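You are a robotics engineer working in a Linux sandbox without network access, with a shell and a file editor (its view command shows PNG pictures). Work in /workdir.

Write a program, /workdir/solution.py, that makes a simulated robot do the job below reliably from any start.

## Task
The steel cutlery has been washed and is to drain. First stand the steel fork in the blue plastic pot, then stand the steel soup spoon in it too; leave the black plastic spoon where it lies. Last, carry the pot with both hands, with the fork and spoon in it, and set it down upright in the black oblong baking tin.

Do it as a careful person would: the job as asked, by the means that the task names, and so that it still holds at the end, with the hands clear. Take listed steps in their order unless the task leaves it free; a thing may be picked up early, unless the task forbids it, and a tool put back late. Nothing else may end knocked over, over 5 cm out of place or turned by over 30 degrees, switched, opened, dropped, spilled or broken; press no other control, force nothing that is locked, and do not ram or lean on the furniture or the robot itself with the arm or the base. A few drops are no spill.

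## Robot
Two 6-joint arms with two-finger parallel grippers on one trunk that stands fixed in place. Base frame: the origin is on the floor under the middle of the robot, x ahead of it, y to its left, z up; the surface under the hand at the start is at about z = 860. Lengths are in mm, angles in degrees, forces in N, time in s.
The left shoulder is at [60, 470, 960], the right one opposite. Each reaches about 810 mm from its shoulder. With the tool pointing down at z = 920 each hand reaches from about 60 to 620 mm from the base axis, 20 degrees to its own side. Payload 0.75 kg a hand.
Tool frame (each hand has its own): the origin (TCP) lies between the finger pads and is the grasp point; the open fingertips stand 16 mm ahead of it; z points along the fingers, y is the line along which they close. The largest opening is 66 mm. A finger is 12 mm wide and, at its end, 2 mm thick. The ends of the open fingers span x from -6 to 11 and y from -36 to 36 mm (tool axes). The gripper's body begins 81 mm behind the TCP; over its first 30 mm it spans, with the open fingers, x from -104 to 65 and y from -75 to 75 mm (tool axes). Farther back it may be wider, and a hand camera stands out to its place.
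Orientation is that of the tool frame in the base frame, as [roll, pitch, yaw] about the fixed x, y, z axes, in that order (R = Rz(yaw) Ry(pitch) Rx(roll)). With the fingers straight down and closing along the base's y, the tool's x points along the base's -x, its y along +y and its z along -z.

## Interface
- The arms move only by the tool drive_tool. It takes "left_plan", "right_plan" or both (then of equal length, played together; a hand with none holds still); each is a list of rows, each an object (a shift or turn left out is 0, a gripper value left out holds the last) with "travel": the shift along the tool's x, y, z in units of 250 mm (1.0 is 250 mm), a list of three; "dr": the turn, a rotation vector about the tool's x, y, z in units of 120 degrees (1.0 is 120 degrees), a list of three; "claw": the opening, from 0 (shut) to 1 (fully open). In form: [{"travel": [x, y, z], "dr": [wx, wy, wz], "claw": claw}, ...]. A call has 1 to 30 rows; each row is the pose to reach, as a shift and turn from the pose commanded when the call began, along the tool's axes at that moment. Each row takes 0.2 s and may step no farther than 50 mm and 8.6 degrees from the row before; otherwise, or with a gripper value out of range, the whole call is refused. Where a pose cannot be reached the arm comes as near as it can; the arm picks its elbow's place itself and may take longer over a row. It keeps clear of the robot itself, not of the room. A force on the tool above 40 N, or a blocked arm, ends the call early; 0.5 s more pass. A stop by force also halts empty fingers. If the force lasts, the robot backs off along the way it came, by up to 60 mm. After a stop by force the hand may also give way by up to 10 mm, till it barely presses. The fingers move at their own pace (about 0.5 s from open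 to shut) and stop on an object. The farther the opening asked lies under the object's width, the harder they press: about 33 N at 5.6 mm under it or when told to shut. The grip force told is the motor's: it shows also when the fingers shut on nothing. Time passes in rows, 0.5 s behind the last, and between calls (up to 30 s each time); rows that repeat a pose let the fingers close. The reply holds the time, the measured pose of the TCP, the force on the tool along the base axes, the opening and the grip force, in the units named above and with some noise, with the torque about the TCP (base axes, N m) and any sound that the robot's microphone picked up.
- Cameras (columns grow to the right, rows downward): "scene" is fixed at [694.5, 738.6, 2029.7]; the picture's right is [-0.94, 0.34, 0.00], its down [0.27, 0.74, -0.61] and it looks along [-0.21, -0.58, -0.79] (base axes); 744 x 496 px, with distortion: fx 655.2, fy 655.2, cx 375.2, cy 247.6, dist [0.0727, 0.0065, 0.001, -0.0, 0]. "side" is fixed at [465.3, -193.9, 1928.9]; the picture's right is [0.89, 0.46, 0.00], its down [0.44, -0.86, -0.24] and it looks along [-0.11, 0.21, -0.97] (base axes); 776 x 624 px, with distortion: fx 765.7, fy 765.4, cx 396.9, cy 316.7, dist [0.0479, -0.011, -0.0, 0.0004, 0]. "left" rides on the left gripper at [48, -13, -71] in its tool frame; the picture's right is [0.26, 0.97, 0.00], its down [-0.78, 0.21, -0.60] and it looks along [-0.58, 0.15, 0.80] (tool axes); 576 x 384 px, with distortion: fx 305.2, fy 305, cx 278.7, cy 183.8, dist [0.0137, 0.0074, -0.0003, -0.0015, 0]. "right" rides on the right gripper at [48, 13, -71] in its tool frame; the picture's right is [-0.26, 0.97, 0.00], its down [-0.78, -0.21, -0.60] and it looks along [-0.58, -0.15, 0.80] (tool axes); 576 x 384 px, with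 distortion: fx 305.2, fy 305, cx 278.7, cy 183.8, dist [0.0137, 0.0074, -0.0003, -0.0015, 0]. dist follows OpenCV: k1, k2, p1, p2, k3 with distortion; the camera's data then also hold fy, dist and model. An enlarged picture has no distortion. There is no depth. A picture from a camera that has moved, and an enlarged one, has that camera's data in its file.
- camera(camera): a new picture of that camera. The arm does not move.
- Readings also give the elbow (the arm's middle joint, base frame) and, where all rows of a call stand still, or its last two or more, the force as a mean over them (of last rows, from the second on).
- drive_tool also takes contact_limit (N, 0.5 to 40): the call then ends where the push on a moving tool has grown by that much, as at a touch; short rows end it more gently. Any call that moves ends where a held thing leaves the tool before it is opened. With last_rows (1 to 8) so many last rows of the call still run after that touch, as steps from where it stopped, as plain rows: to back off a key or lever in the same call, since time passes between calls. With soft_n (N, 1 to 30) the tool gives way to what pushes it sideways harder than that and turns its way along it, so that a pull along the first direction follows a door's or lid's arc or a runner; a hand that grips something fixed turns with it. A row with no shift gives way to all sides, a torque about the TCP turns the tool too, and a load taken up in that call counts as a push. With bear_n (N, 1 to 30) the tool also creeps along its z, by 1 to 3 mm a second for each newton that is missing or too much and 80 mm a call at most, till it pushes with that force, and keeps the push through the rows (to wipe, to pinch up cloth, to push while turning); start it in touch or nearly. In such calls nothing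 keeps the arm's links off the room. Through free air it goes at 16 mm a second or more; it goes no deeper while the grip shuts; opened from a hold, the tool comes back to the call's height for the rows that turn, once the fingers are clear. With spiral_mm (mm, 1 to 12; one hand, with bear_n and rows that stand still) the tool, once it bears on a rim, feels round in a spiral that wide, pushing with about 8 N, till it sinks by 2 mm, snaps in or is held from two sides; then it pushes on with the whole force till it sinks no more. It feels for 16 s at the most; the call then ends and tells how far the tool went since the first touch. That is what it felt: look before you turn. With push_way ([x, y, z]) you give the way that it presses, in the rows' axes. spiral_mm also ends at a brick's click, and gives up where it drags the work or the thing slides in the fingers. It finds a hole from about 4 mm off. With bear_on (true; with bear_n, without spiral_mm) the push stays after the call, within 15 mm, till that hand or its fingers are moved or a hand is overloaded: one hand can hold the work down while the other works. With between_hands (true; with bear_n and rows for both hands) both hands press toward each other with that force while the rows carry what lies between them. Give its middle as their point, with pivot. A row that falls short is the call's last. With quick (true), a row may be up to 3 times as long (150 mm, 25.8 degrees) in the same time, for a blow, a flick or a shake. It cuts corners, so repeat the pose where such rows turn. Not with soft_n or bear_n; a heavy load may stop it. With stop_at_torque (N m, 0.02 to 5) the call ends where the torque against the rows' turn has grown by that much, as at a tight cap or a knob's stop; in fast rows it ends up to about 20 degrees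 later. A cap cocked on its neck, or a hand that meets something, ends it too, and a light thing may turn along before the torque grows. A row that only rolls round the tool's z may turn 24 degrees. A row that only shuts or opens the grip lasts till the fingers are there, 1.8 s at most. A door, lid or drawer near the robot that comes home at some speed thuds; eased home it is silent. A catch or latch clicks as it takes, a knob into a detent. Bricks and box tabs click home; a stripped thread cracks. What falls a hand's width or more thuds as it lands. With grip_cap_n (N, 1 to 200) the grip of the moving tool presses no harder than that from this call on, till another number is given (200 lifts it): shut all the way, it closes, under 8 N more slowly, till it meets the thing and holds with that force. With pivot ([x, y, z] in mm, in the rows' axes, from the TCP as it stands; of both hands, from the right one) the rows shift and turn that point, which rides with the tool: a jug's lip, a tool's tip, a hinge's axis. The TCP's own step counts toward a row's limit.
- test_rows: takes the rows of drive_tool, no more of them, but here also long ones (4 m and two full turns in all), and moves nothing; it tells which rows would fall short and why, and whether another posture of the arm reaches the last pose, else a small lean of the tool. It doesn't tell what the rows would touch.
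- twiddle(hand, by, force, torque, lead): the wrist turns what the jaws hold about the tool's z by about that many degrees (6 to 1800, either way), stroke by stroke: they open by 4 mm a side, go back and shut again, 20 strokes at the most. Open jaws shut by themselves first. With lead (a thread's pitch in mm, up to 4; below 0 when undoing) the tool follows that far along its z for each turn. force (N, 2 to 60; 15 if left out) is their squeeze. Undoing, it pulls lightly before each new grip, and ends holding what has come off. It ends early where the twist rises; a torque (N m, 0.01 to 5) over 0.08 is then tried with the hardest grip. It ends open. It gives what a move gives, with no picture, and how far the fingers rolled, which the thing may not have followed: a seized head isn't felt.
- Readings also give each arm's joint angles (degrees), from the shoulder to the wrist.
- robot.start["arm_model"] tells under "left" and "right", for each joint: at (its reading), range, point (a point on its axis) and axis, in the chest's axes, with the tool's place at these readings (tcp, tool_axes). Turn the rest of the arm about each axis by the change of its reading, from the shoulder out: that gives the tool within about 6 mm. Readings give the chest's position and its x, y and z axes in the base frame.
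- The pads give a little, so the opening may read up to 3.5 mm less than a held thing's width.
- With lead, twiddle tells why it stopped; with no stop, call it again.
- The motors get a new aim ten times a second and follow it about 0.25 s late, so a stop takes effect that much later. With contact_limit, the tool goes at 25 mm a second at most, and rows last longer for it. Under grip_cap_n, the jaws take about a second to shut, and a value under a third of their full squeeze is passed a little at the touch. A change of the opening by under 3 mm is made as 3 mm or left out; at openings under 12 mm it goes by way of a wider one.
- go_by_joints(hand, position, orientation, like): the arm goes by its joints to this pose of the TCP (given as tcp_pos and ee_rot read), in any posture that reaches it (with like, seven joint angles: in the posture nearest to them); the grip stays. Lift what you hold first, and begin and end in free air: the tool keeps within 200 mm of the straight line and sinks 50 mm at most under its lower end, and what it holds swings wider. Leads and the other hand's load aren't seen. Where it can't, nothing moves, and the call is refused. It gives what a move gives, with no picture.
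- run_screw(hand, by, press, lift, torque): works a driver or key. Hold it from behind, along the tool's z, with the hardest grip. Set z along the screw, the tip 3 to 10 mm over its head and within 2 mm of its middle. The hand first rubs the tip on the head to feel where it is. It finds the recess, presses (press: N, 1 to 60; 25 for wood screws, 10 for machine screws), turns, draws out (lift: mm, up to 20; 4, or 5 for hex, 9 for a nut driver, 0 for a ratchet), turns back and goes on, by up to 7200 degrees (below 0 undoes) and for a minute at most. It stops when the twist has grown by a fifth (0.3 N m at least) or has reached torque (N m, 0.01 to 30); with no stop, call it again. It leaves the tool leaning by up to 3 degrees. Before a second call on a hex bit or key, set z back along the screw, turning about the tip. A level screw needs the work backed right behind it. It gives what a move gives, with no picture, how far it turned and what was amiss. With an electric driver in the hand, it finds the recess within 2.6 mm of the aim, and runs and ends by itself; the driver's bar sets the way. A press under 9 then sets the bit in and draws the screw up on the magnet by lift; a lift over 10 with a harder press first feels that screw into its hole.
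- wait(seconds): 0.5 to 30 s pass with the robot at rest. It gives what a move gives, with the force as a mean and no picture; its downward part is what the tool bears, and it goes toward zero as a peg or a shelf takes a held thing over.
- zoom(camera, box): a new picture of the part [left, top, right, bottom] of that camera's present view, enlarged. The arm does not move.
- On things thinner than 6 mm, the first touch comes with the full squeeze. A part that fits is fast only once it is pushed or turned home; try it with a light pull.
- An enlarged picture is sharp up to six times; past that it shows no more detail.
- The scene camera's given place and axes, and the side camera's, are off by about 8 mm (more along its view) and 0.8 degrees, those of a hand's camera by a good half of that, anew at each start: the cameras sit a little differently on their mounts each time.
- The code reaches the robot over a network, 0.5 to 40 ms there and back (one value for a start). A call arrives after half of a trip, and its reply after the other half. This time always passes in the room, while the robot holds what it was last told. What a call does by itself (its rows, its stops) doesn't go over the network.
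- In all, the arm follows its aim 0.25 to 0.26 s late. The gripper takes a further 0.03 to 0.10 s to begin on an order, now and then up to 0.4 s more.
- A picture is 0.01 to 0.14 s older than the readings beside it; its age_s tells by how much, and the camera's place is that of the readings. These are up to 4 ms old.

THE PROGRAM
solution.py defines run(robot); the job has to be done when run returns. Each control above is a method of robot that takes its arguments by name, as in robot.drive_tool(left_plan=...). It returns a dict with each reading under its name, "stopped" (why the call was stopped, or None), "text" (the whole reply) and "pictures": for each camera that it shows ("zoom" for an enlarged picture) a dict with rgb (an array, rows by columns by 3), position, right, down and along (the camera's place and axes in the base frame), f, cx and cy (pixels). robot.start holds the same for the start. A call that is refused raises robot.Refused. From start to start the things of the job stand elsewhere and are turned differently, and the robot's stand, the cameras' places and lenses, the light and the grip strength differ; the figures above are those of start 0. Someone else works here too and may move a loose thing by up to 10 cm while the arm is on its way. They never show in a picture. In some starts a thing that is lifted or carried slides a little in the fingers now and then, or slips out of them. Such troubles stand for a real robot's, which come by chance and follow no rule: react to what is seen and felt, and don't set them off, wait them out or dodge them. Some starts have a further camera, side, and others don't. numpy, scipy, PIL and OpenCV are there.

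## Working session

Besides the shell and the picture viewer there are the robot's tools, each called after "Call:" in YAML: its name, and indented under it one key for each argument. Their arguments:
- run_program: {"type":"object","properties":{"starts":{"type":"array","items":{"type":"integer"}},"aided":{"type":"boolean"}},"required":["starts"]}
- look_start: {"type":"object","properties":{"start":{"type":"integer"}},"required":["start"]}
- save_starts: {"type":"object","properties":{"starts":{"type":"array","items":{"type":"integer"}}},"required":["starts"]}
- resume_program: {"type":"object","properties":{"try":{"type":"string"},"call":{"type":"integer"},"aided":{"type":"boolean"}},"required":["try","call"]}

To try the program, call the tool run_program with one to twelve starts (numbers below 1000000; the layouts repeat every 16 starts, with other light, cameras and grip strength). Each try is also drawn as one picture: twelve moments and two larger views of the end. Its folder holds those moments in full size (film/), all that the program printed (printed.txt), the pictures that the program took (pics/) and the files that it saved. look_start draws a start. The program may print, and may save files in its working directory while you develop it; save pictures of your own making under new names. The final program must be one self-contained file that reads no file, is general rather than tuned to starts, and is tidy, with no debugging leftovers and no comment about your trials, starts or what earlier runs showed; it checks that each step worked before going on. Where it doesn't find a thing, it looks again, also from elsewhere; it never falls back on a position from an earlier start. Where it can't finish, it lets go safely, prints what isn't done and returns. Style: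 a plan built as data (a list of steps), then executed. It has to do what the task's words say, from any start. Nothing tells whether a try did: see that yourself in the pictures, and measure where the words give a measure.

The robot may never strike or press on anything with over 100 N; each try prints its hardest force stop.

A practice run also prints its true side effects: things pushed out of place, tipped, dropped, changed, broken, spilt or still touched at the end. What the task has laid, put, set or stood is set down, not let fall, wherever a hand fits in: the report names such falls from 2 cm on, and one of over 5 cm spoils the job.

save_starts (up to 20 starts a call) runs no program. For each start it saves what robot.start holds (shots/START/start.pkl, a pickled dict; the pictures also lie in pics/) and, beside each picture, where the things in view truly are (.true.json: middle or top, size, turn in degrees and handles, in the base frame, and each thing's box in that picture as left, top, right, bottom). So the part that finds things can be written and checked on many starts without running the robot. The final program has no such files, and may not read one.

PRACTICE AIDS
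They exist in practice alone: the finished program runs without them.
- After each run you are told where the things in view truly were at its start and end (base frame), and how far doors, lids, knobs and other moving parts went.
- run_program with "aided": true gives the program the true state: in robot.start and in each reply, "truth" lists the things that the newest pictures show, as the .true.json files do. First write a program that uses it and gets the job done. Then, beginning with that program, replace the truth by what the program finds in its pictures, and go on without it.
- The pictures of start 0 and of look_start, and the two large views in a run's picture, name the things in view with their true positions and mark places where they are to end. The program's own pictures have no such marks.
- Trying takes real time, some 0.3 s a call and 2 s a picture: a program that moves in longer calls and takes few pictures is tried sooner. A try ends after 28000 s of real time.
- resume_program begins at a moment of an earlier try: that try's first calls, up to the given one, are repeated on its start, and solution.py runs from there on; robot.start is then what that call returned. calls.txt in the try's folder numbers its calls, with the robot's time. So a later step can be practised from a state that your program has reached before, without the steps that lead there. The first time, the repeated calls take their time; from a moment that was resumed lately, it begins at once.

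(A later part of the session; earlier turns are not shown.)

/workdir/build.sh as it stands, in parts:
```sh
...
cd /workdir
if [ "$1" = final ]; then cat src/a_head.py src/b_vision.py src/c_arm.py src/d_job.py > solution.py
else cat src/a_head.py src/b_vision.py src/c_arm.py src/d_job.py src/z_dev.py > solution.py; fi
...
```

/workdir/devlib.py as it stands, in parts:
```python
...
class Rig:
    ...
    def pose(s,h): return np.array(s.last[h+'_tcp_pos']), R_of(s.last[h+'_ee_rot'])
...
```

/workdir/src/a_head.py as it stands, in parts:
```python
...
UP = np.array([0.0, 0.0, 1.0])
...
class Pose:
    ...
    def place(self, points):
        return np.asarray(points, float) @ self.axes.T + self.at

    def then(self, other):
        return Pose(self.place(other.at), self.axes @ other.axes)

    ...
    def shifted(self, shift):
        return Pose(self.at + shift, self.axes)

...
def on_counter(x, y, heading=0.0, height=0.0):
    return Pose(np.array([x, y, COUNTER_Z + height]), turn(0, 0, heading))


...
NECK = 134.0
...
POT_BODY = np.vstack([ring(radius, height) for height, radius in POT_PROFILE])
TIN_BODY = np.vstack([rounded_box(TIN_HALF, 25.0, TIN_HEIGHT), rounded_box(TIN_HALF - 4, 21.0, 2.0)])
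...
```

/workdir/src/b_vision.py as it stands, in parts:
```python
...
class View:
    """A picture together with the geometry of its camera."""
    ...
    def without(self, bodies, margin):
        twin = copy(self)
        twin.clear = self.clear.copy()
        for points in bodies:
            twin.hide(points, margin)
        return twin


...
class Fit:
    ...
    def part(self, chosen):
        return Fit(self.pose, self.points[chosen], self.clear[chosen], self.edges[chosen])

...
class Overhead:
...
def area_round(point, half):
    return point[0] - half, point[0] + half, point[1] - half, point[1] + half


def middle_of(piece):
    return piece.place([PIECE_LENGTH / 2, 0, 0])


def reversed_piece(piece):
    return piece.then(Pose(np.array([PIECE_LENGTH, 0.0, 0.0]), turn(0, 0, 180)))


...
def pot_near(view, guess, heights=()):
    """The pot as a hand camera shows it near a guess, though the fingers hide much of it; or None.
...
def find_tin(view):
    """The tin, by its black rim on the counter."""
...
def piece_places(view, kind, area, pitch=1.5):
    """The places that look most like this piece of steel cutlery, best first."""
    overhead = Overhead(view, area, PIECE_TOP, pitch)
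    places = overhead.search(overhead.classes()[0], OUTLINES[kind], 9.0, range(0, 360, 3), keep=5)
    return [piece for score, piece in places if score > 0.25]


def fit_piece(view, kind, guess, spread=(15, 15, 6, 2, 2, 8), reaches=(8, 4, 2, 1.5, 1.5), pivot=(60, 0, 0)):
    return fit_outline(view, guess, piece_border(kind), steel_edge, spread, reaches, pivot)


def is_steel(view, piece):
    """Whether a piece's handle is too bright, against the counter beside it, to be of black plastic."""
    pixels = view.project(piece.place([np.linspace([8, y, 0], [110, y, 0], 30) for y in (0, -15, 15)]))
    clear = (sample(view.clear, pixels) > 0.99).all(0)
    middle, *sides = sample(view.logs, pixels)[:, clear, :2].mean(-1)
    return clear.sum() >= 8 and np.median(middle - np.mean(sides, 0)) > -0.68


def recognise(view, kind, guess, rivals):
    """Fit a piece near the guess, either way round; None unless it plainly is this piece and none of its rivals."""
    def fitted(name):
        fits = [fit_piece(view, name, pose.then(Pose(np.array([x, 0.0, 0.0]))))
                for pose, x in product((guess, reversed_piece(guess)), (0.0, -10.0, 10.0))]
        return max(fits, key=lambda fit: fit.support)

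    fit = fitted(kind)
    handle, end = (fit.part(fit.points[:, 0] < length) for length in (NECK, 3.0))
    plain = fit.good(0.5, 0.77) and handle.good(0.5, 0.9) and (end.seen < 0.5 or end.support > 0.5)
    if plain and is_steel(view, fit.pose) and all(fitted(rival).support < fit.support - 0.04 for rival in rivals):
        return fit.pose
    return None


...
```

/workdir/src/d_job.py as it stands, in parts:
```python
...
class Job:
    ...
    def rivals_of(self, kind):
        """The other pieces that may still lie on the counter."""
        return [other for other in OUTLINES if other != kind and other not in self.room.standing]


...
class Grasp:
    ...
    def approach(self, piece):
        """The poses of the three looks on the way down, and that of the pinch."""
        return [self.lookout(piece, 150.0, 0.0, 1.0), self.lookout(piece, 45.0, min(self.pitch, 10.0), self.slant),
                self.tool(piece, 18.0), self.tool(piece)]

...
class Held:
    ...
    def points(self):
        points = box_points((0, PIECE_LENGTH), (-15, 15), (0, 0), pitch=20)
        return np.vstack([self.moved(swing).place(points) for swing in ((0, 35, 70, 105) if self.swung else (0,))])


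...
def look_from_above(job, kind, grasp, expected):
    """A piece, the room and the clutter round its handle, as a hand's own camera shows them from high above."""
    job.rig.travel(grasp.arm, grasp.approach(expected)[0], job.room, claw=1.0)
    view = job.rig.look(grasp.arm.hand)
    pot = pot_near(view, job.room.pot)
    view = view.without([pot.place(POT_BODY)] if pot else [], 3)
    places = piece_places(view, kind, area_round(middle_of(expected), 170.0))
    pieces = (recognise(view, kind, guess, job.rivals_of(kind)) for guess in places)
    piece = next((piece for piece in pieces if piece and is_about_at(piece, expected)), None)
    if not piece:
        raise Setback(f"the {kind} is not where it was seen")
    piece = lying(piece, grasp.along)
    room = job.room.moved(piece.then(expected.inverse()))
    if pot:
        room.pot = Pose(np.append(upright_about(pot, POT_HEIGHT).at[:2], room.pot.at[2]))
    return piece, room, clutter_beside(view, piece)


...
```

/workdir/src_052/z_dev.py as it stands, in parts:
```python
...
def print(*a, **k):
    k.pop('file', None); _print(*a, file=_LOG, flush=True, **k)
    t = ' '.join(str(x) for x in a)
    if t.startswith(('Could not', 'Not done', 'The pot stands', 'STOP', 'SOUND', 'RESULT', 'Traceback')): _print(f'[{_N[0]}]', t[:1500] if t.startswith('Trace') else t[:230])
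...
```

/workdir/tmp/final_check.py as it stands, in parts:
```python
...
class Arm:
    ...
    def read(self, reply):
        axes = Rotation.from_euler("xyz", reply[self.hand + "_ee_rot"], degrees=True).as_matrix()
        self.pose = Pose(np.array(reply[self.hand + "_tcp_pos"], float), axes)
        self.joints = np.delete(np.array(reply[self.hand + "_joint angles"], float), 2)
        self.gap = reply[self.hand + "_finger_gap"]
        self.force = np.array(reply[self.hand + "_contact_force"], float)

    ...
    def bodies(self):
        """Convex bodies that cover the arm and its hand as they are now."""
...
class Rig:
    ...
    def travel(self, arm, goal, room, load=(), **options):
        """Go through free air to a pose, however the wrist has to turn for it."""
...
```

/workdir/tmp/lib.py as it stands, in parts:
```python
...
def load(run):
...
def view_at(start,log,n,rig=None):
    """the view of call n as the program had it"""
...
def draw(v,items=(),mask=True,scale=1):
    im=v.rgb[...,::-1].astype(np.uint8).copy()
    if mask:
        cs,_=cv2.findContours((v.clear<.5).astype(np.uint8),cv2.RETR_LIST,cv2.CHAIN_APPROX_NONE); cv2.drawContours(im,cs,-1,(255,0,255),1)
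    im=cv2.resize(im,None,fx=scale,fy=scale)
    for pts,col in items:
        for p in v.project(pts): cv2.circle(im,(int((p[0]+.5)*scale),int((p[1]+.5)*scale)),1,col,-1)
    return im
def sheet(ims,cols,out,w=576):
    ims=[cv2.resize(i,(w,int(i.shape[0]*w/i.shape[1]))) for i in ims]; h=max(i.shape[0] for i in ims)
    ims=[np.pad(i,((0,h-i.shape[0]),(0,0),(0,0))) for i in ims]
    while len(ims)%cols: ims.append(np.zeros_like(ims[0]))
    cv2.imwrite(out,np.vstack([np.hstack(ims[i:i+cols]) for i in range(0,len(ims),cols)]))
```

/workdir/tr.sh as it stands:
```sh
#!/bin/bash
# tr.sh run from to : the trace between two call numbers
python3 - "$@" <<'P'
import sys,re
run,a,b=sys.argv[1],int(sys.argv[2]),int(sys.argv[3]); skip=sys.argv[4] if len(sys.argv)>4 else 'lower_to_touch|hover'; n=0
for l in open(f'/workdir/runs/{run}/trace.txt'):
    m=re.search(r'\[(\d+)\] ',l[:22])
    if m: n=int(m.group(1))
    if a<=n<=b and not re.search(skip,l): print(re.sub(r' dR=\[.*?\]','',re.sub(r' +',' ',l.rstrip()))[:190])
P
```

Call:
run_program:
  starts: [126,135,136,137,138,139,140,141,142,143,144,145]
  aided: false

```text
start 126: the program ran to its end; ended at 303 s after 270 calls; force stops 0; side effects: none; picture: runs/054_start126/film.png
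truly, at the start (base frame, mm): fork middle [263.0, 169.0, 863.0], turned -154.0 degrees; cutlery pot middle [366.0, 50.0, 918.0], turned -90.0 degrees; soup spoon middle [313.0, -117.0, 863.0], turned 67.0 degrees; pie tin middle [588.0, 65.0, 877.0], turned 104.0 degrees; salad spoon middle [336.0, 350.0, 863.0], turned -90.0 degrees
truly, at the end (base frame, mm): fork middle [567.0, 57.0, 945.0], turned 169.0 degrees; cutlery pot middle [548.0, 57.0, 922.0], turned -88.0 degrees; soup spoon middle [567.0, 48.0, 951.0], turned -159.0 degrees; pie tin middle [588.0, 65.0, 877.0], turned 104.0 degrees; salad spoon middle [336.0, 350.0, 863.0], turned -90.0 degrees
[270] The pot stands in the tin with the fork and the spoon in it.

start 135: the program ran to its end; ended at 329 s after 275 calls; force stops 0; side effects: none; picture: runs/054_start135/film.png
truly, at the start (base frame, mm): fork middle [281.0, 168.0, 863.0], turned -171.0 degrees; cutlery pot middle [353.0, 50.0, 918.0], turned -90.0 degrees; soup spoon middle [319.0, -172.0, 863.0], turned -15.0 degrees; pie tin middle [596.0, 170.0, 877.0], turned -67.0 degrees; salad spoon middle [323.0, 350.0, 863.0], turned -90.0 degrees
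truly, at the end (base frame, mm): fork middle [584.0, 86.0, 944.0], turned 155.0 degrees; cutlery pot middle [565.0, 91.0, 922.0], turned -100.0 degrees; soup spoon middle [581.0, 74.0, 949.0], turned 171.0 degrees; pie tin middle [596.0, 170.0, 877.0], turned -67.0 degrees; salad spoon middle [323.0, 350.0, 863.0], turned -90.0 degrees
truly, parts that move: utensil drawer slides from 0 (shut) to 351 (open) mm: 0 at the start, 0 to 0 on the way, 0 at the end
[14] Could not pick up the fork: the fork is no longer under the hand.
[208] Could not set the pot down in the tin: it has slid between the fingers.
[275] The pot stands in the tin with the fork and the spoon in it.

start 136: the program ran to its end; ended at 315 s after 266 calls; force stops 0; side effects: none; picture: runs/054_start136/film.png
truly, at the start (base frame, mm): fork middle [279.0, 193.0, 863.0], turned 173.0 degrees; cutlery pot middle [388.0, 50.0, 918.0], turned -90.0 degrees; soup spoon middle [350.0, -149.0, 863.0], turned 88.0 degrees; pie tin middle [597.0, 175.0, 877.0], turned -88.0 degrees; salad spoon middle [358.0, 350.0, 863.0], turned -90.0 degrees; drinking bottle cap middle [600.0, 510.0, 1077.0], turned -90.0 degrees
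truly, at the end (base frame, mm): fork middle [586.0, 101.0, 947.0], turned 171.0 degrees; cutlery pot middle [567.0, 96.0, 922.0], turned -90.0 degrees; soup spoon middle [574.0, 115.0, 946.0], turned -133.0 degrees; pie tin middle [597.0, 175.0, 877.0], turned -88.0 degrees; salad spoon middle [358.0, 350.0, 863.0], turned -90.0 degrees
truly, parts that move: utensil drawer slides from 0 (shut) to 351 (open) mm: 0 at the start, 0 to 0 on the way, 0 at the end; cutlery drawer slides from 0 (shut) to 351 (open) mm: 0 at the start, 0 to 0 on the way, 0 at the end
[266] The pot stands in the tin with the fork and the spoon in it.

start 137: the program ran to its end; ended at 354 s after 298 calls; force stops 0; side effects: none; picture: runs/054_start137/film.png
truly, at the start (base frame, mm): fork middle [294.0, 180.0, 863.0], turned -90.0 degrees; cutlery pot middle [387.0, 103.0, 918.0], turned 107.0 degrees; soup spoon middle [369.0, -168.0, 863.0], turned -95.0 degrees; pie tin middle [594.0, 80.0, 877.0], turned -91.0 degrees; salad spoon middle [324.0, 350.0, 863.0], turned -90.0 degrees; drinking bottle cap middle [600.0, 510.0, 1077.0], turned -90.0 degrees
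truly, at the end (base frame, mm): fork middle [576.0, 50.0, 946.0], turned -175.0 degrees; cutlery pot middle [555.0, 57.0, 922.0], turned 107.0 degrees; soup spoon middle [574.0, 60.0, 946.0], turned 179.0 degrees; pie tin middle [594.0, 80.0, 877.0], turned -91.0 degrees; salad spoon middle [324.0, 350.0, 863.0], turned -90.0 degrees
[41] STOP time: 54.0 | left_tcp_pos: [294.2, 241.4, 945.5] | left_ee_rot: [179.9, 9.9, 88.5] | left_contact_force: [2.2, -0.8, 0.5] | left_wrist_torque: [0.08, 0.12, 0.01] | left_finger_gap: 0.0 | left_gripper_force: 26.0 | left_joint 
[41] Could not pick up the fork: stopped in row 8 (left hand): the held thing left the tool; the commanded pose is now the measured one.
[42] Could not stand the fork in the pot: the fork is not in the hand.
[298] The pot stands in the tin with the fork and the spoon in it.

start 138: the program ran to its end; ended at 304 s after 248 calls; force stops 0; side effects: none; picture: runs/054_start138/film.png
truly, at the start (base frame, mm): fork middle [303.0, 180.0, 863.0], turned -90.0 degrees; cutlery pot middle [386.0, 129.0, 918.0], turned -17.0 degrees; soup spoon middle [427.0, -106.0, 863.0], turned 92.0 degrees; pie tin middle [605.0, 119.0, 877.0], turned -90.0 degrees; salad spoon middle [333.0, 350.0, 863.0], turned -90.0 degrees
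truly, at the end (base frame, mm): fork middle [569.0, 80.0, 945.0], turned -179.0 degrees; cutlery pot middle [549.0, 79.0, 922.0], turned -14.0 degrees; soup spoon middle [565.0, 77.0, 951.0], turned -145.0 degrees; pie tin middle [605.0, 119.0, 877.0], turned -90.0 degrees; salad spoon middle [333.0, 350.0, 863.0], turned -90.0 degrees
[248] The pot stands in the tin with the fork and the spoon in it.

start 139: the program ran to its end; ended at 329 s after 286 calls; force stops 0; side effects: none; picture: runs/054_start139/film.png
truly, at the start (base frame, mm): fork middle [288.0, 234.0, 863.0], turned -28.0 degrees; cutlery pot middle [275.0, 99.0, 918.0], turned 23.0 degrees; soup spoon middle [320.0, -155.0, 863.0], turned 169.0 degrees; pie tin middle [636.0, 95.0, 877.0], turned -88.0 degrees; salad spoon middle [352.0, 400.0, 863.0], turned -90.0 degrees
truly, at the end (base frame, mm): fork middle [609.0, 46.0, 946.0], turned 161.0 degrees; cutlery pot middle [588.0, 43.0, 922.0], turned 9.0 degrees; soup spoon middle [600.0, 59.0, 946.0], turned -140.0 degrees; pie tin middle [636.0, 95.0, 877.0], turned -88.0 degrees; salad spoon middle [352.0, 400.0, 863.0], turned -90.0 degrees
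truly, parts that move: cutlery drawer slides from 0 (shut) to 351 (open) mm: 0 at the start, 0 to 0 on the way, 0 at the end; utensil drawer slides from 0 (shut) to 351 (open) mm: 0 at the start, 0 to 0 on the way, 0 at the end
[197] Could not set the pot down in the tin: it has slid between the fingers.
[231] Could not set the pot down in the tin: the tin has been moved.
[286] The pot stands in the tin with the fork and the spoon in it.

start 140: the program ran to its end; ended at 306 s after 264 calls; force stops 0; side effects: none; picture: runs/054_start140/film.png
truly, at the start (base frame, mm): fork middle [294.0, 230.0, 863.0], turned -90.0 degrees; cutlery pot middle [381.0, 177.0, 918.0], turned -123.0 degrees; soup spoon middle [271.0, -64.0, 863.0], turned -112.0 degrees; pie tin middle [632.0, 204.0, 877.0], turned -82.0 degrees; salad spoon middle [324.0, 400.0, 863.0], turned -90.0 degrees; drinking bottle cap middle [600.0, 560.0, 1077.0], turned -90.0 degrees; drinking bottle middle [600.0, 560.0, 977.0], turned -90.0 degrees
truly, at the end (base frame, mm): fork middle [620.0, 110.0, 948.0], turned 155.0 degrees; cutlery pot middle [598.0, 120.0, 922.0], turned -140.0 degrees; soup spoon middle [613.0, 113.0, 947.0], turned 161.0 degrees; pie tin middle [632.0, 204.0, 877.0], turned -82.0 degrees; salad spoon middle [324.0, 400.0, 863.0], turned -90.0 degrees
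[264] The pot stands in the tin with the fork and the spoon in it.

start 141: the program ran to its end; ended at 411 s after 344 calls; force stops 0; side effects: none; picture: runs/054_start141/film.png
truly, at the start (base frame, mm): fork middle [290.0, 156.0, 863.0], turned 10.0 degrees; cutlery pot middle [353.0, 50.0, 918.0], turned -90.0 degrees; soup spoon middle [291.0, -184.0, 863.0], turned -104.0 degrees; pie tin middle [603.0, 39.0, 877.0], turned 86.0 degrees; salad spoon middle [323.0, 350.0, 863.0], turned -90.0 degrees
truly, at the end (base frame, mm): fork middle [599.0, 50.0, 946.0], turned -172.0 degrees; cutlery pot middle [580.0, 39.0, 922.0], turned -96.0 degrees; soup spoon middle [593.0, 49.0, 948.0], turned -145.0 degrees; pie tin middle [603.0, 39.0, 877.0], turned 86.0 degrees; salad spoon middle [323.0, 350.0, 863.0], turned -90.0 degrees
truly, parts that move: utensil drawer slides from 0 (shut) to 351 (open) mm: 0 at the start, 0 to 0 on the way, 0 at the end; cutlery drawer slides from 0 (shut) to 351 (open) mm: 0 at the start, 0 to 0 on the way, 0 at the end
[18] Could not pick up the fork: the fork is not where it was seen.
[28] Could not pick up the fork: the fork is not where it was seen.
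[65] STOP time: 81.8 | left_tcp_pos: [250.1, 155.1, 947.0] | left_ee_rot: [179.9, 0.3, -172.0] | left_contact_force: [0.6, -1.2, 1.1] | left_wrist_torque: [0.17, 0.23, 0.01] | left_finger_gap: 0.0 | left_gripper_force: 23.4 | left_join
[65] Could not pick up the fork: stopped in row 8 (left hand): the held thing left the tool; the commanded pose is now the measured one.
[66] Could not stand the fork in the pot: the fork is not in the hand.
[80] Could not pick up the fork: the fork is not where it was seen.
[344] The pot stands in the tin with the fork and the spoon in it.

start 142: the program ran to its end; ended at 429 s after 379 calls; force stops 0; side effects: none; picture: runs/054_start142/film.png
truly, at the start (base frame, mm): fork middle [263.0, 169.0, 863.0], turned -154.0 degrees; cutlery pot middle [366.0, 50.0, 918.0], turned -90.0 degrees; soup spoon middle [313.0, -117.0, 863.0], turned 67.0 degrees; pie tin middle [588.0, 65.0, 877.0], turned 104.0 degrees; salad spoon middle [336.0, 350.0, 863.0], turned -90.0 degrees
truly, at the end (base frame, mm): fork middle [565.0, 79.0, 945.0], turned 173.0 degrees; cutlery pot middle [545.0, 76.0, 922.0], turned -87.0 degrees; soup spoon middle [569.0, 63.0, 951.0], turned -165.0 degrees; pie tin middle [588.0, 65.0, 877.0], turned 105.0 degrees; salad spoon middle [336.0, 350.0, 863.0], turned -90.0 degrees; mug middle [377.0, 657.0, 905.0], turned -100.0 degrees
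truly, parts that move: cutlery drawer slides from 0 (shut) to 351 (open) mm: 0 at the start, 0 to 0 on the way, 0 at the end
[36] STOP time: 47.0 | left_tcp_pos: [309.2, 185.7, 933.6] | left_ee_rot: [-179.9, 9.9, 29.5] | left_contact_force: [-0.9, 0.9, -1.9] | left_wrist_torque: [0.0, -0.17, -0.01] | left_finger_gap: 0.0 | left_gripper_force: 26.2 | left_joi
[36] Could not pick up the fork: stopped in row 6 (left hand): the held thing left the tool; the commanded pose is now the measured one.
[37] Could not stand the fork in the pot: the fork is not in the hand.
[147] STOP time: 175.1 | left_tcp_pos: [119.2, 332.0, 1074.6] | left_ee_rot: [-179.9, 0.1, 113.2] | left_contact_force: [-1.0, -0.3, 0.2] | left_wrist_torque: [0.08, -0.07, 0.02] | left_finger_gap: 65.9 | left_gripper_force: 0.0 | left_
[147] Could not pick up the spoon: stopped in row 8 (right hand): the held thing left the tool; the commanded pose is now the measured one.
[148] Could not stand the spoon in the pot: the spoon is not in the hand.
[180] STOP time: 214.6 | left_tcp_pos: [119.2, 331.8, 1074.7] | left_ee_rot: [-179.8, 0.1, 113.2] | left_contact_force: [-0.7, 0.0, -0.6] | left_wrist_torque: [0.04, -0.04, -0.01] | left_finger_gap: 65.9 | left_gripper_force: 0.1 | left
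[180] Could not pick up the spoon: stopped in row 7 (right hand): the held thing left the tool; the commanded pose is now the measured one.
[181] Could not stand the spoon in the pot: the spoon is not in the hand.
[379] The pot stands in the tin with the fork and the spoon in it.

start 143: the program ran to its end; ended at 430 s after 330 calls; force stops 0; side effects: none; picture: runs/054_start143/film.png
truly, at the start (base frame, mm): fork middle [289.0, 191.0, 863.0], turned -169.0 degrees; cutlery pot middle [386.0, -48.0, 918.0], turned -153.0 degrees; soup spoon middle [244.0, 46.0, 863.0], turned 77.0 degrees; pie tin middle [611.0, -80.0, 877.0], turned -95.0 degrees; salad spoon middle [347.0, 350.0, 863.0], turned -90.0 degrees
truly, at the end (base frame, mm): fork middle [592.0, -65.0, 946.0], turned 168.0 degrees; cutlery pot middle [575.0, -54.0, 922.0], turned -158.0 degrees; soup spoon middle [595.0, -54.0, 947.0], turned 159.0 degrees; pie tin middle [611.0, -80.0, 877.0], turned -95.0 degrees; salad spoon middle [347.0, 350.0, 863.0], turned -90.0 degrees
truly, parts that move: cutlery drawer slides from 0 (shut) to 351 (open) mm: 0 at the start, 0 to 0 on the way, 0 at the end; utensil drawer slides from 0 (shut) to 351 (open) mm: 0 at the start, 0 to 0 on the way, 0 at the end
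[15] Could not pick up the fork: the fork is no longer under the hand.
[59] Could not stand the fork in the pot: the pot is not under the hand.
[119] Could not stand the spoon in the pot: the spoon has swung in the fingers.
[146] Could not stand the spoon in the pot: this grip on the spoon will not do.
[330] The pot stands in the tin with the fork and the spoon in it.

start 144: the program ran to its end; ended at 347 s after 287 calls; force stops 0; side effects: none; picture: runs/054_start144/film.png
truly, at the start (base frame, mm): fork middle [294.0, 180.0, 863.0], turned -90.0 degrees; cutlery pot middle [372.0, 57.0, 918.0], turned -92.0 degrees; soup spoon middle [368.0, -143.0, 863.0], turned -97.0 degrees; pie tin middle [631.0, 47.0, 877.0], turned 99.0 degrees; salad spoon middle [324.0, 350.0, 863.0], turned -90.0 degrees
truly, at the end (base frame, mm): fork middle [596.0, 41.0, 947.0], turned 169.0 degrees; cutlery pot middle [576.0, 38.0, 922.0], turned -93.0 degrees; soup spoon middle [588.0, 49.0, 948.0], turned -152.0 degrees; pie tin middle [631.0, 47.0, 877.0], turned 99.0 degrees; salad spoon middle [324.0, 350.0, 863.0], turned -90.0 degrees
[18] Could not pick up the fork: the fork is no longer under the hand.
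[287] The pot stands in the tin with the fork and the spoon in it.

start 145: the program ran to its end; ended at 362 s after 290 calls; force stops 0; side effects: none; picture: runs/054_start145/film.png
truly, at the start (base frame, mm): fork middle [273.0, 229.0, 863.0], turned 102.0 degrees; cutlery pot middle [374.0, 100.0, 918.0], turned -90.0 degrees; soup spoon middle [275.0, -124.0, 863.0], turned -107.0 degrees; pie tin middle [620.0, 81.0, 877.0], turned 101.0 degrees; salad spoon middle [344.0, 400.0, 863.0], turned -90.0 degrees
truly, at the end (base frame, mm): fork middle [587.0, 53.0, 946.0], turned 163.0 degrees; cutlery pot middle [566.0, 51.0, 922.0], turned -86.0 degrees; soup spoon middle [583.0, 44.0, 946.0], turned 167.0 degrees; pie tin middle [620.0, 81.0, 877.0], turned 101.0 degrees; salad spoon middle [344.0, 400.0, 863.0], turned -90.0 degrees
truly, parts that move: utensil drawer slides from 0 (shut) to 351 (open) mm: 0 at the start, 0 to 0 on the way, 0 at the end; cutlery drawer slides from 0 (shut) to 351 (open) mm: 0 at the start, 0 to 0 on the way, 0 at the end
[15] Could not pick up the fork: the pot has been moved.
[290] The pot stands in the tin with the fork and the spoon in it.
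```

```bash
cd /workdir && cp -r src src_054; ./tr.sh 054_start139 228 246 | cut -c1-170 | grep -v "move<"; ./tr.sh 054_start141 1 40 | cut -c1-170| grep -v "travel<\|move<"; ./tr.sh 054_start141 67 90 | cut -c1-170| grep -v "travel<\|move<"
```

```text
 [229] best_of pot_in_cradle 0.39/0.86 0.39/0.85 [] -> <[588. 33.5 910. ] h-85 t11.4>
 [230] best_of pot_in_cradle 0.41/0.75 0.41/0.74 [] -> <[591.7 42.6 918.2] h66 t15.2>
 [230] steady meant=[596.9 64.4 915. ] h-15 force -0.4 slid 6.8 trims [array([ 0.7, -0.4, 1.1]), array([ 0. , 0.4, -0.8])]
 [231] best_of check_tin_has_stayed 0.43/0.82 [] -> None
Could not set the pot down in the tin: the tin has been moved.
== set the pot down in the tin
 [233] best_of pot_in_cradle 0.39/0.89 0.39/0.87 [] -> <[603.1 34.2 911.2] h-85 t11.4>
 [234] best_of pot_in_cradle 0.41/0.77 0.41/0.76 [] -> <[606.6 44.9 918.5] h66 t15.1>
 [234] steady meant=[611.3 64.7 915. ] h-15 force 0.4 slid 6.8 trims [array([ 0.6, -0.2, 0.5]), array([-0.1, 0.3, -0.9])]
 [235] best_of check_tin_has_stayed 0.38/0.89 [] -> <[664.1 107.9 860. ] h92 t0.0>
 [237] best_of pot_in_cradle 0.41/0.86 0.41/0.86 [] -> <[603.9 28.6 903.4] h-86 t12.9>
 [238] best_of pot_in_cradle 0.40/0.77 0.40/0.75 0.39/0.73 [] -> <[606.6 39.2 909.8] h65 t15.2>
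 [238] steady meant=[611.3 64.7 907.5] h-15 force -0.6 slid 6.8 trims [array([-0.4, 0.3, 1.9]), array([-0.4, 0.4, -1.4])]
 [240] best_of pot_in_cradle 0.40/0.81 0.40/0.81 [] -> <[605.8 32.3 898.1] h-86 t12.6>
 [241] best_of pot_in_cradle 0.41/0.77 0.41/0.76 0.40/0.77 [] -> <[608.8 44.2 904.7] h65 t15.2>
 [241] steady meant=[611.3 64.7 900. ] h-15 force 1.8 slid 6.8 trims [array([-0.5, -0.3, 0.1]), array([-1.1, -0. , -1.9])]
 [242] best_of check_tin_has_stayed 0.38/0.89 [] -> <[664.1 108. 860. ] h92 t0.0>
 [244] best_of pot_in_cradle 0.39/0.92 0.39/0.90 [] -> <[605.1 35.6 886.1] h-86 t11.9>
 [245] best_of pot_in_cradle 0.42/0.73 0.41/0.79 0.41/0.76 [] -> <[607.6 46. 893.9] h65 t15.1>
 [245] steady meant=[611.3 64.7 890. ] h-15 force 0.5 slid 6.8 trims [array([-0.1, -0.4, 0.4]), array([-0.3, -0.4, -0.9])]
 [8] best_of find_pot 1.00/0.68 [] -> <[362.8 48.3 859.8] h-0 t0.0>
 [8] find_pot [] -> <[362.8 48.3 859.8] h-0 t0.0>
 [9] recognise ['fork'] -> None
 [10] recognise ['fork'] -> None
 [11] recognise ['fork'] -> None
 [12] recognise ['fork'] -> None
 [13] recognise ['fork'] -> None
 [13] best_of find_pot 1.00/0.98 [] -> <[356.2 45.7 859.9] h0 t0.1>
 [13] find_pot [] -> <[356.2 45.7 859.9] h0 t0.1>
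 [14] recognise ['fork'] -> None
 [15] recognise ['fork'] -> None
 [16] recognise ['fork'] -> <[199.2 139. 853.3] h9 t4.8>
 [16] survey [] -> {pot: <[362.8 48.3 859.8] h-0 t0.0>, tin: <[607.2 41.6 860. ] h87 t0.0>, fork: <[208.5 137.4 864.9] h9 t0.0>}
 [16] choose_grasp [] -> Grasp(left s42 a10)
 [18] best_of pot_near 0.41/0.98 0.41/0.98 0.40/0.97 [] -> <[360.2 59.6 864.6] h0 t2.8>
 [18] recognise ['fork'] -> None
 [18] recognise ['fork'] -> None
 [18] recognise ['fork'] -> None
 [18] recognise ['fork'] -> None
 [18] recognise ['fork'] -> None
Could not pick up the fork: the fork is not where it was seen.
== pick up the fork
 [23] best_of find_pot 1.00/0.98 [] -> <[356.2 45.7 859.9] h0 t0.1>
 [23] find_pot [] -> <[356.2 45.7 859.9] h0 t0.1>
 [24] recognise ['fork'] -> None
 [25] recognise ['fork'] -> None
 [26] recognise ['fork'] -> <[199.2 138.9 853.5] h9 t4.7>
 [26] survey [] -> {pot: <[356.2 45.7 859.9] h0 t0.1>, tin: <[603.3 34.3 860. ] h86 t0.0>, fork: <[201.9 134.7 865. ] h9 t0.0>}
 [26] choose_grasp [] -> Grasp(left s42 a10)
 [28] best_of pot_near 0.42/0.94 0.42/0.96 0.42/0.97 [] -> <[359.2 58.8 865.7] h0 t1.9>
 [28] recognise ['fork'] -> None
 [28] recognise ['fork'] -> None
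 [28] recognise ['fork'] -> None
 [28] recognise ['fork'] -> None
 [28] recognise ['fork'] -> None
Could not pick up the fork: the fork is not where it was seen.
== pick up the fork
 [33] best_of find_pot 1.00/0.68 [] -> <[362.8 48.3 859.8] h-0 t0.0>
 [33] find_pot [] -> <[362.8 48.3 859.8] h-0 t0.0>
 [34] recognise ['fork'] -> None
 [35] recognise ['fork'] -> None
 [36] recognise ['fork'] -> None
 [37] recognise ['fork'] -> None
 [38] recognise ['fork'] -> None
 [38] best_of find_pot 1.00/0.98 [] -> <[356.2 45.7 859.9] h0 t0.1>
 [38] find_pot [] -> <[356.2 45.7 859.9] h0 t0.1>
 [39] recognise ['fork'] -> None
 [40] recognise ['fork'] -> None
 [71] best_of find_pot 1.00/0.68 [] -> <[362.8 48.4 859.8] h-0 t0.0>
 [71] find_pot [] -> <[362.8 48.4 859.8] h-0 t0.0>
 [72] recognise ['fork'] -> None
 [73] recognise ['fork'] -> None
 [74] recognise ['fork'] -> None
 [75] recognise ['fork'] -> None
 [76] recognise ['fork'] -> None
 [76] best_of find_pot 1.00/0.99 [] -> <[356.2 45.7 859.9] h0 t0.1>
 [76] find_pot [] -> <[356.2 45.7 859.9] h0 t0.1>
 [77] recognise ['fork'] -> None
 [78] recognise ['fork'] -> <[190. 137.5 855.6] h8 t3.7>
 [78] survey [] -> {pot: <[362.8 48.4 859.8] h-0 t0.0>, tin: <[607.1 41.5 860. ] h87 t0.0>, fork: <[198.9 136.7 864.9] h8 t0.0>}
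 [78] choose_grasp [] -> Grasp(left s42 a10)
 [80] best_of pot_near 0.42/0.93 0.42/0.91 0.41/0.85 [] -> <[359.4 58.3 865.6] h0 t2.2>
 [80] recognise ['fork'] -> None
 [80] recognise ['fork'] -> None
 [80] recognise ['fork'] -> None
 [80] recognise ['fork'] -> None
 [80] recognise ['fork'] -> None
Could not pick up the fork: the fork is not where it was seen.
== pick up the fork
 [85] best_of find_pot 1.00/0.99 [] -> <[356.2 45.7 859.9] h0 t0.1>
 [85] find_pot [] -> <[356.2 45.7 859.9] h0 t0.1>
 [86] recognise ['fork'] -> None
 [87] recognise ['fork'] -> <[190. 137.5 855.7] h8 t3.8>
 [87] survey [] -> {pot: <[356.2 45.7 859.9] h0 t0.1>, tin: <[603.3 34.3 860. ] h86 t0.0>, fork: <[192.2 134.1 865. ] h8 t0.0>}
 [87] choose_grasp [] -> Grasp(left s42 a10)
 [89] best_of pot_near 0.43/0.97 0.44/1.00 0.41/0.80 [] -> <[361.2 58.8 866.1] h-0 t2.1>
 [89] recognise ['fork'] -> <[200.1 152.6 866.7] h8 t2.4>
 [89] choose_grasp [] -> Grasp(left s42 a10)
```

```bash
cd /workdir && cat > tmp/v141.py <<'E'
exec(open('/workdir/tmp/lib.py').read())
start,log=load('054_start141'); ims=[]
for n in (18,28,80):
    v,rig=view_at(start,log,n)
    p=pot_near(v,on_counter(360,50)); v=v.without([p.place(POT_BODY)],3)
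    exp=on_counter(205,137,9,5)
    g=piece_places(v,'fork',area_round(middle_of(exp),170.))
    its=[]
    for guess in g[:2]:
      for name in ('fork','spoon'):
        fits=[fit_piece(v,name,pose.then(Pose(np.array([x,0.,0.])))) for pose,x in product((guess,reversed_piece(guess)),(0.,-10.,10.))]
        f=max(fits,key=lambda f:f.support); h,e=(f.part(f.points[:,0]<l) for l in (NECK,3.))
        print(n,name,guess.at,guess.heading,'->',f.pose.at,round(f.pose.heading),*(f"{x.seen:.2f}/{x.support:.2f}" for x in (f,h,e)),is_steel(v,f.pose))
        if name=='fork' and not its: its=[(f.pose.place(f.points[f.edges>0]),(0,255,0)),(f.pose.place(f.points[f.edges==0]),(0,0,255))]
    ims.append(draw(v,its,scale=1))
start,log=load('054_start139')
v,rig=view_at(start,log,231); v=v.without([b for a in rig.arms.values() for b in a.bodies()],6)
print(log[231][1]); c=log[231][1]['camera']
b=find_tin(View(start['pictures'][c])); t=find_tin(v.without([on_counter(597,64,0,55).place(POT_BODY)],6)); print(b.at,b.heading,t.at,t.heading)
ims.append(draw(v,[(b.place(TIN_BODY),(0,255,0)),(t.place(TIN_BODY),(0,0,255))]))
sheet(ims,2,'tmp/a.png',640)
E
python3 tmp/v141.py
```

```text
18 fork [210.5 154.5 865. ] 9.0 -> [208.7 153.5 867.1] 9 1.00/0.83 1.00/1.00 1.00/1.00 True
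18 spoon [210.5 154.5 865. ] 9.0 -> [208.6 153.4 867.7] 9 1.00/0.74 1.00/0.99 1.00/1.00 True
18 fork [353.2 178.2 865. ] -171.00000000000003 -> [183.1 147.4 880.9] 10 1.00/0.73 1.00/0.83 1.00/0.45 True
18 spoon [353.2 178.2 865. ] -171.00000000000003 -> [183.3 147.5 880. ] 10 1.00/0.66 1.00/0.82 1.00/0.45 True
28 fork [212.  154.5 865. ] 9.0 -> [208.8 153.3 867.5] 9 1.00/0.83 1.00/1.00 1.00/1.00 True
28 spoon [212.  154.5 865. ] 9.0 -> [207.7 152.6 870.3] 10 1.00/0.80 1.00/1.00 1.00/1.00 True
28 fork [354.7 178.2 865. ] -171.00000000000003 -> [198.5 150.6 874.4] 10 1.00/0.82 1.00/0.92 1.00/0.55 True
28 spoon [354.7 178.2 865. ] -171.00000000000003 -> [182.  147.2 880.4] 10 1.00/0.65 1.00/0.80 1.00/0.27 True
80 fork [186.5 150.  865. ] 9.0 -> [203.8 153.6 863.6] 8 1.00/0.76 1.00/0.94 1.00/0.18 True
80 spoon [186.5 150.  865. ] 9.0 -> [196.8 152.2 867.4] 9 1.00/0.72 1.00/0.92 1.00/0.27 True
80 fork [196.3 249.4 865. ] -90.00000000000001 -> [207.2 270.6 850.2] -92 0.95/0.42 0.92/0.33 0.33/0.00 True
80 spoon [196.3 249.4 865. ] -90.00000000000001 -> [182.9  65.8 894. ] 86 0.92/0.38 1.00/0.46 1.00/0.40 True
{'camera': 'scene'}
[649.1 107.4 860. ] 92.13235622348414 [663.4 107.9 860. ] 92.54163783003847
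```

View /workdir/tmp/a.png

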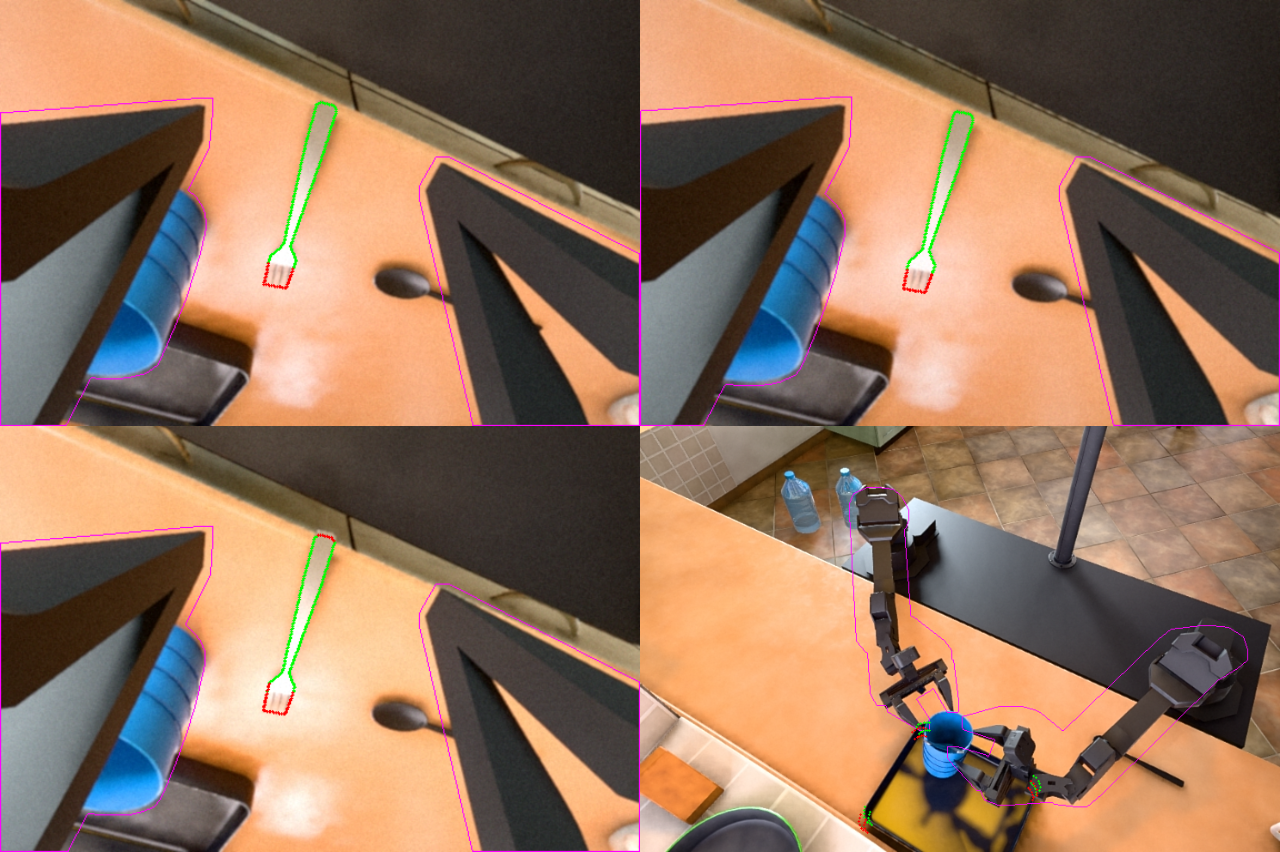

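```bash
cd /workdir && python3 - <<'E'
def sub(f,a,b):
    s=open(f).read(); assert s.count(a)==1,(f,a,s.count(a)); open(f,'w').write(s.replace(a,b))
f='src/b_vision.py'
sub(f,'''def recognise(view, kind, guess, rivals):
    """Fit a piece near the guess, either way round; None unless it plainly is this piece and none of its rivals."""
''','''def recognise(view, kind, guess, rivals, lead=0.04):
    """Fit a piece near the guess, either way round; None unless it fits well, and by this lead over its rivals."""
''')
sub(f,'fitted(rival).support < fit.support - 0.04','fitted(rival).support < fit.support - lead')
f='src/d_job.py'
sub(f,'''    """A piece, the room and the clutter round its handle, as a hand's own camera shows them from high above."""
    job.rig.travel(grasp.arm, grasp.approach(expected)[0], job.room, claw=1.0)
''','''    """A piece, the room and the clutter round its handle, as a hand's own camera shows them from high above.
    Each new try looks from another height, so that a glare on the counter lies elsewhere."""
    higher = 20.0 * ((len(job.vain_grasps) - 1) % 3)
    job.rig.travel(grasp.arm, grasp.approach(expected)[0].shifted(higher * UP), job.room, claw=1.0)
''')
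sub(f,'pieces = (recognise(view, kind, guess, job.rivals_of(kind)) for guess in places)','pieces = (recognise(view, kind, guess, job.rivals_of(kind), lead=0.0) for guess in places)')
E
./build.sh && awk 'length>120' src/[a-d]_*.py
```

```text
1924 solution.py
```

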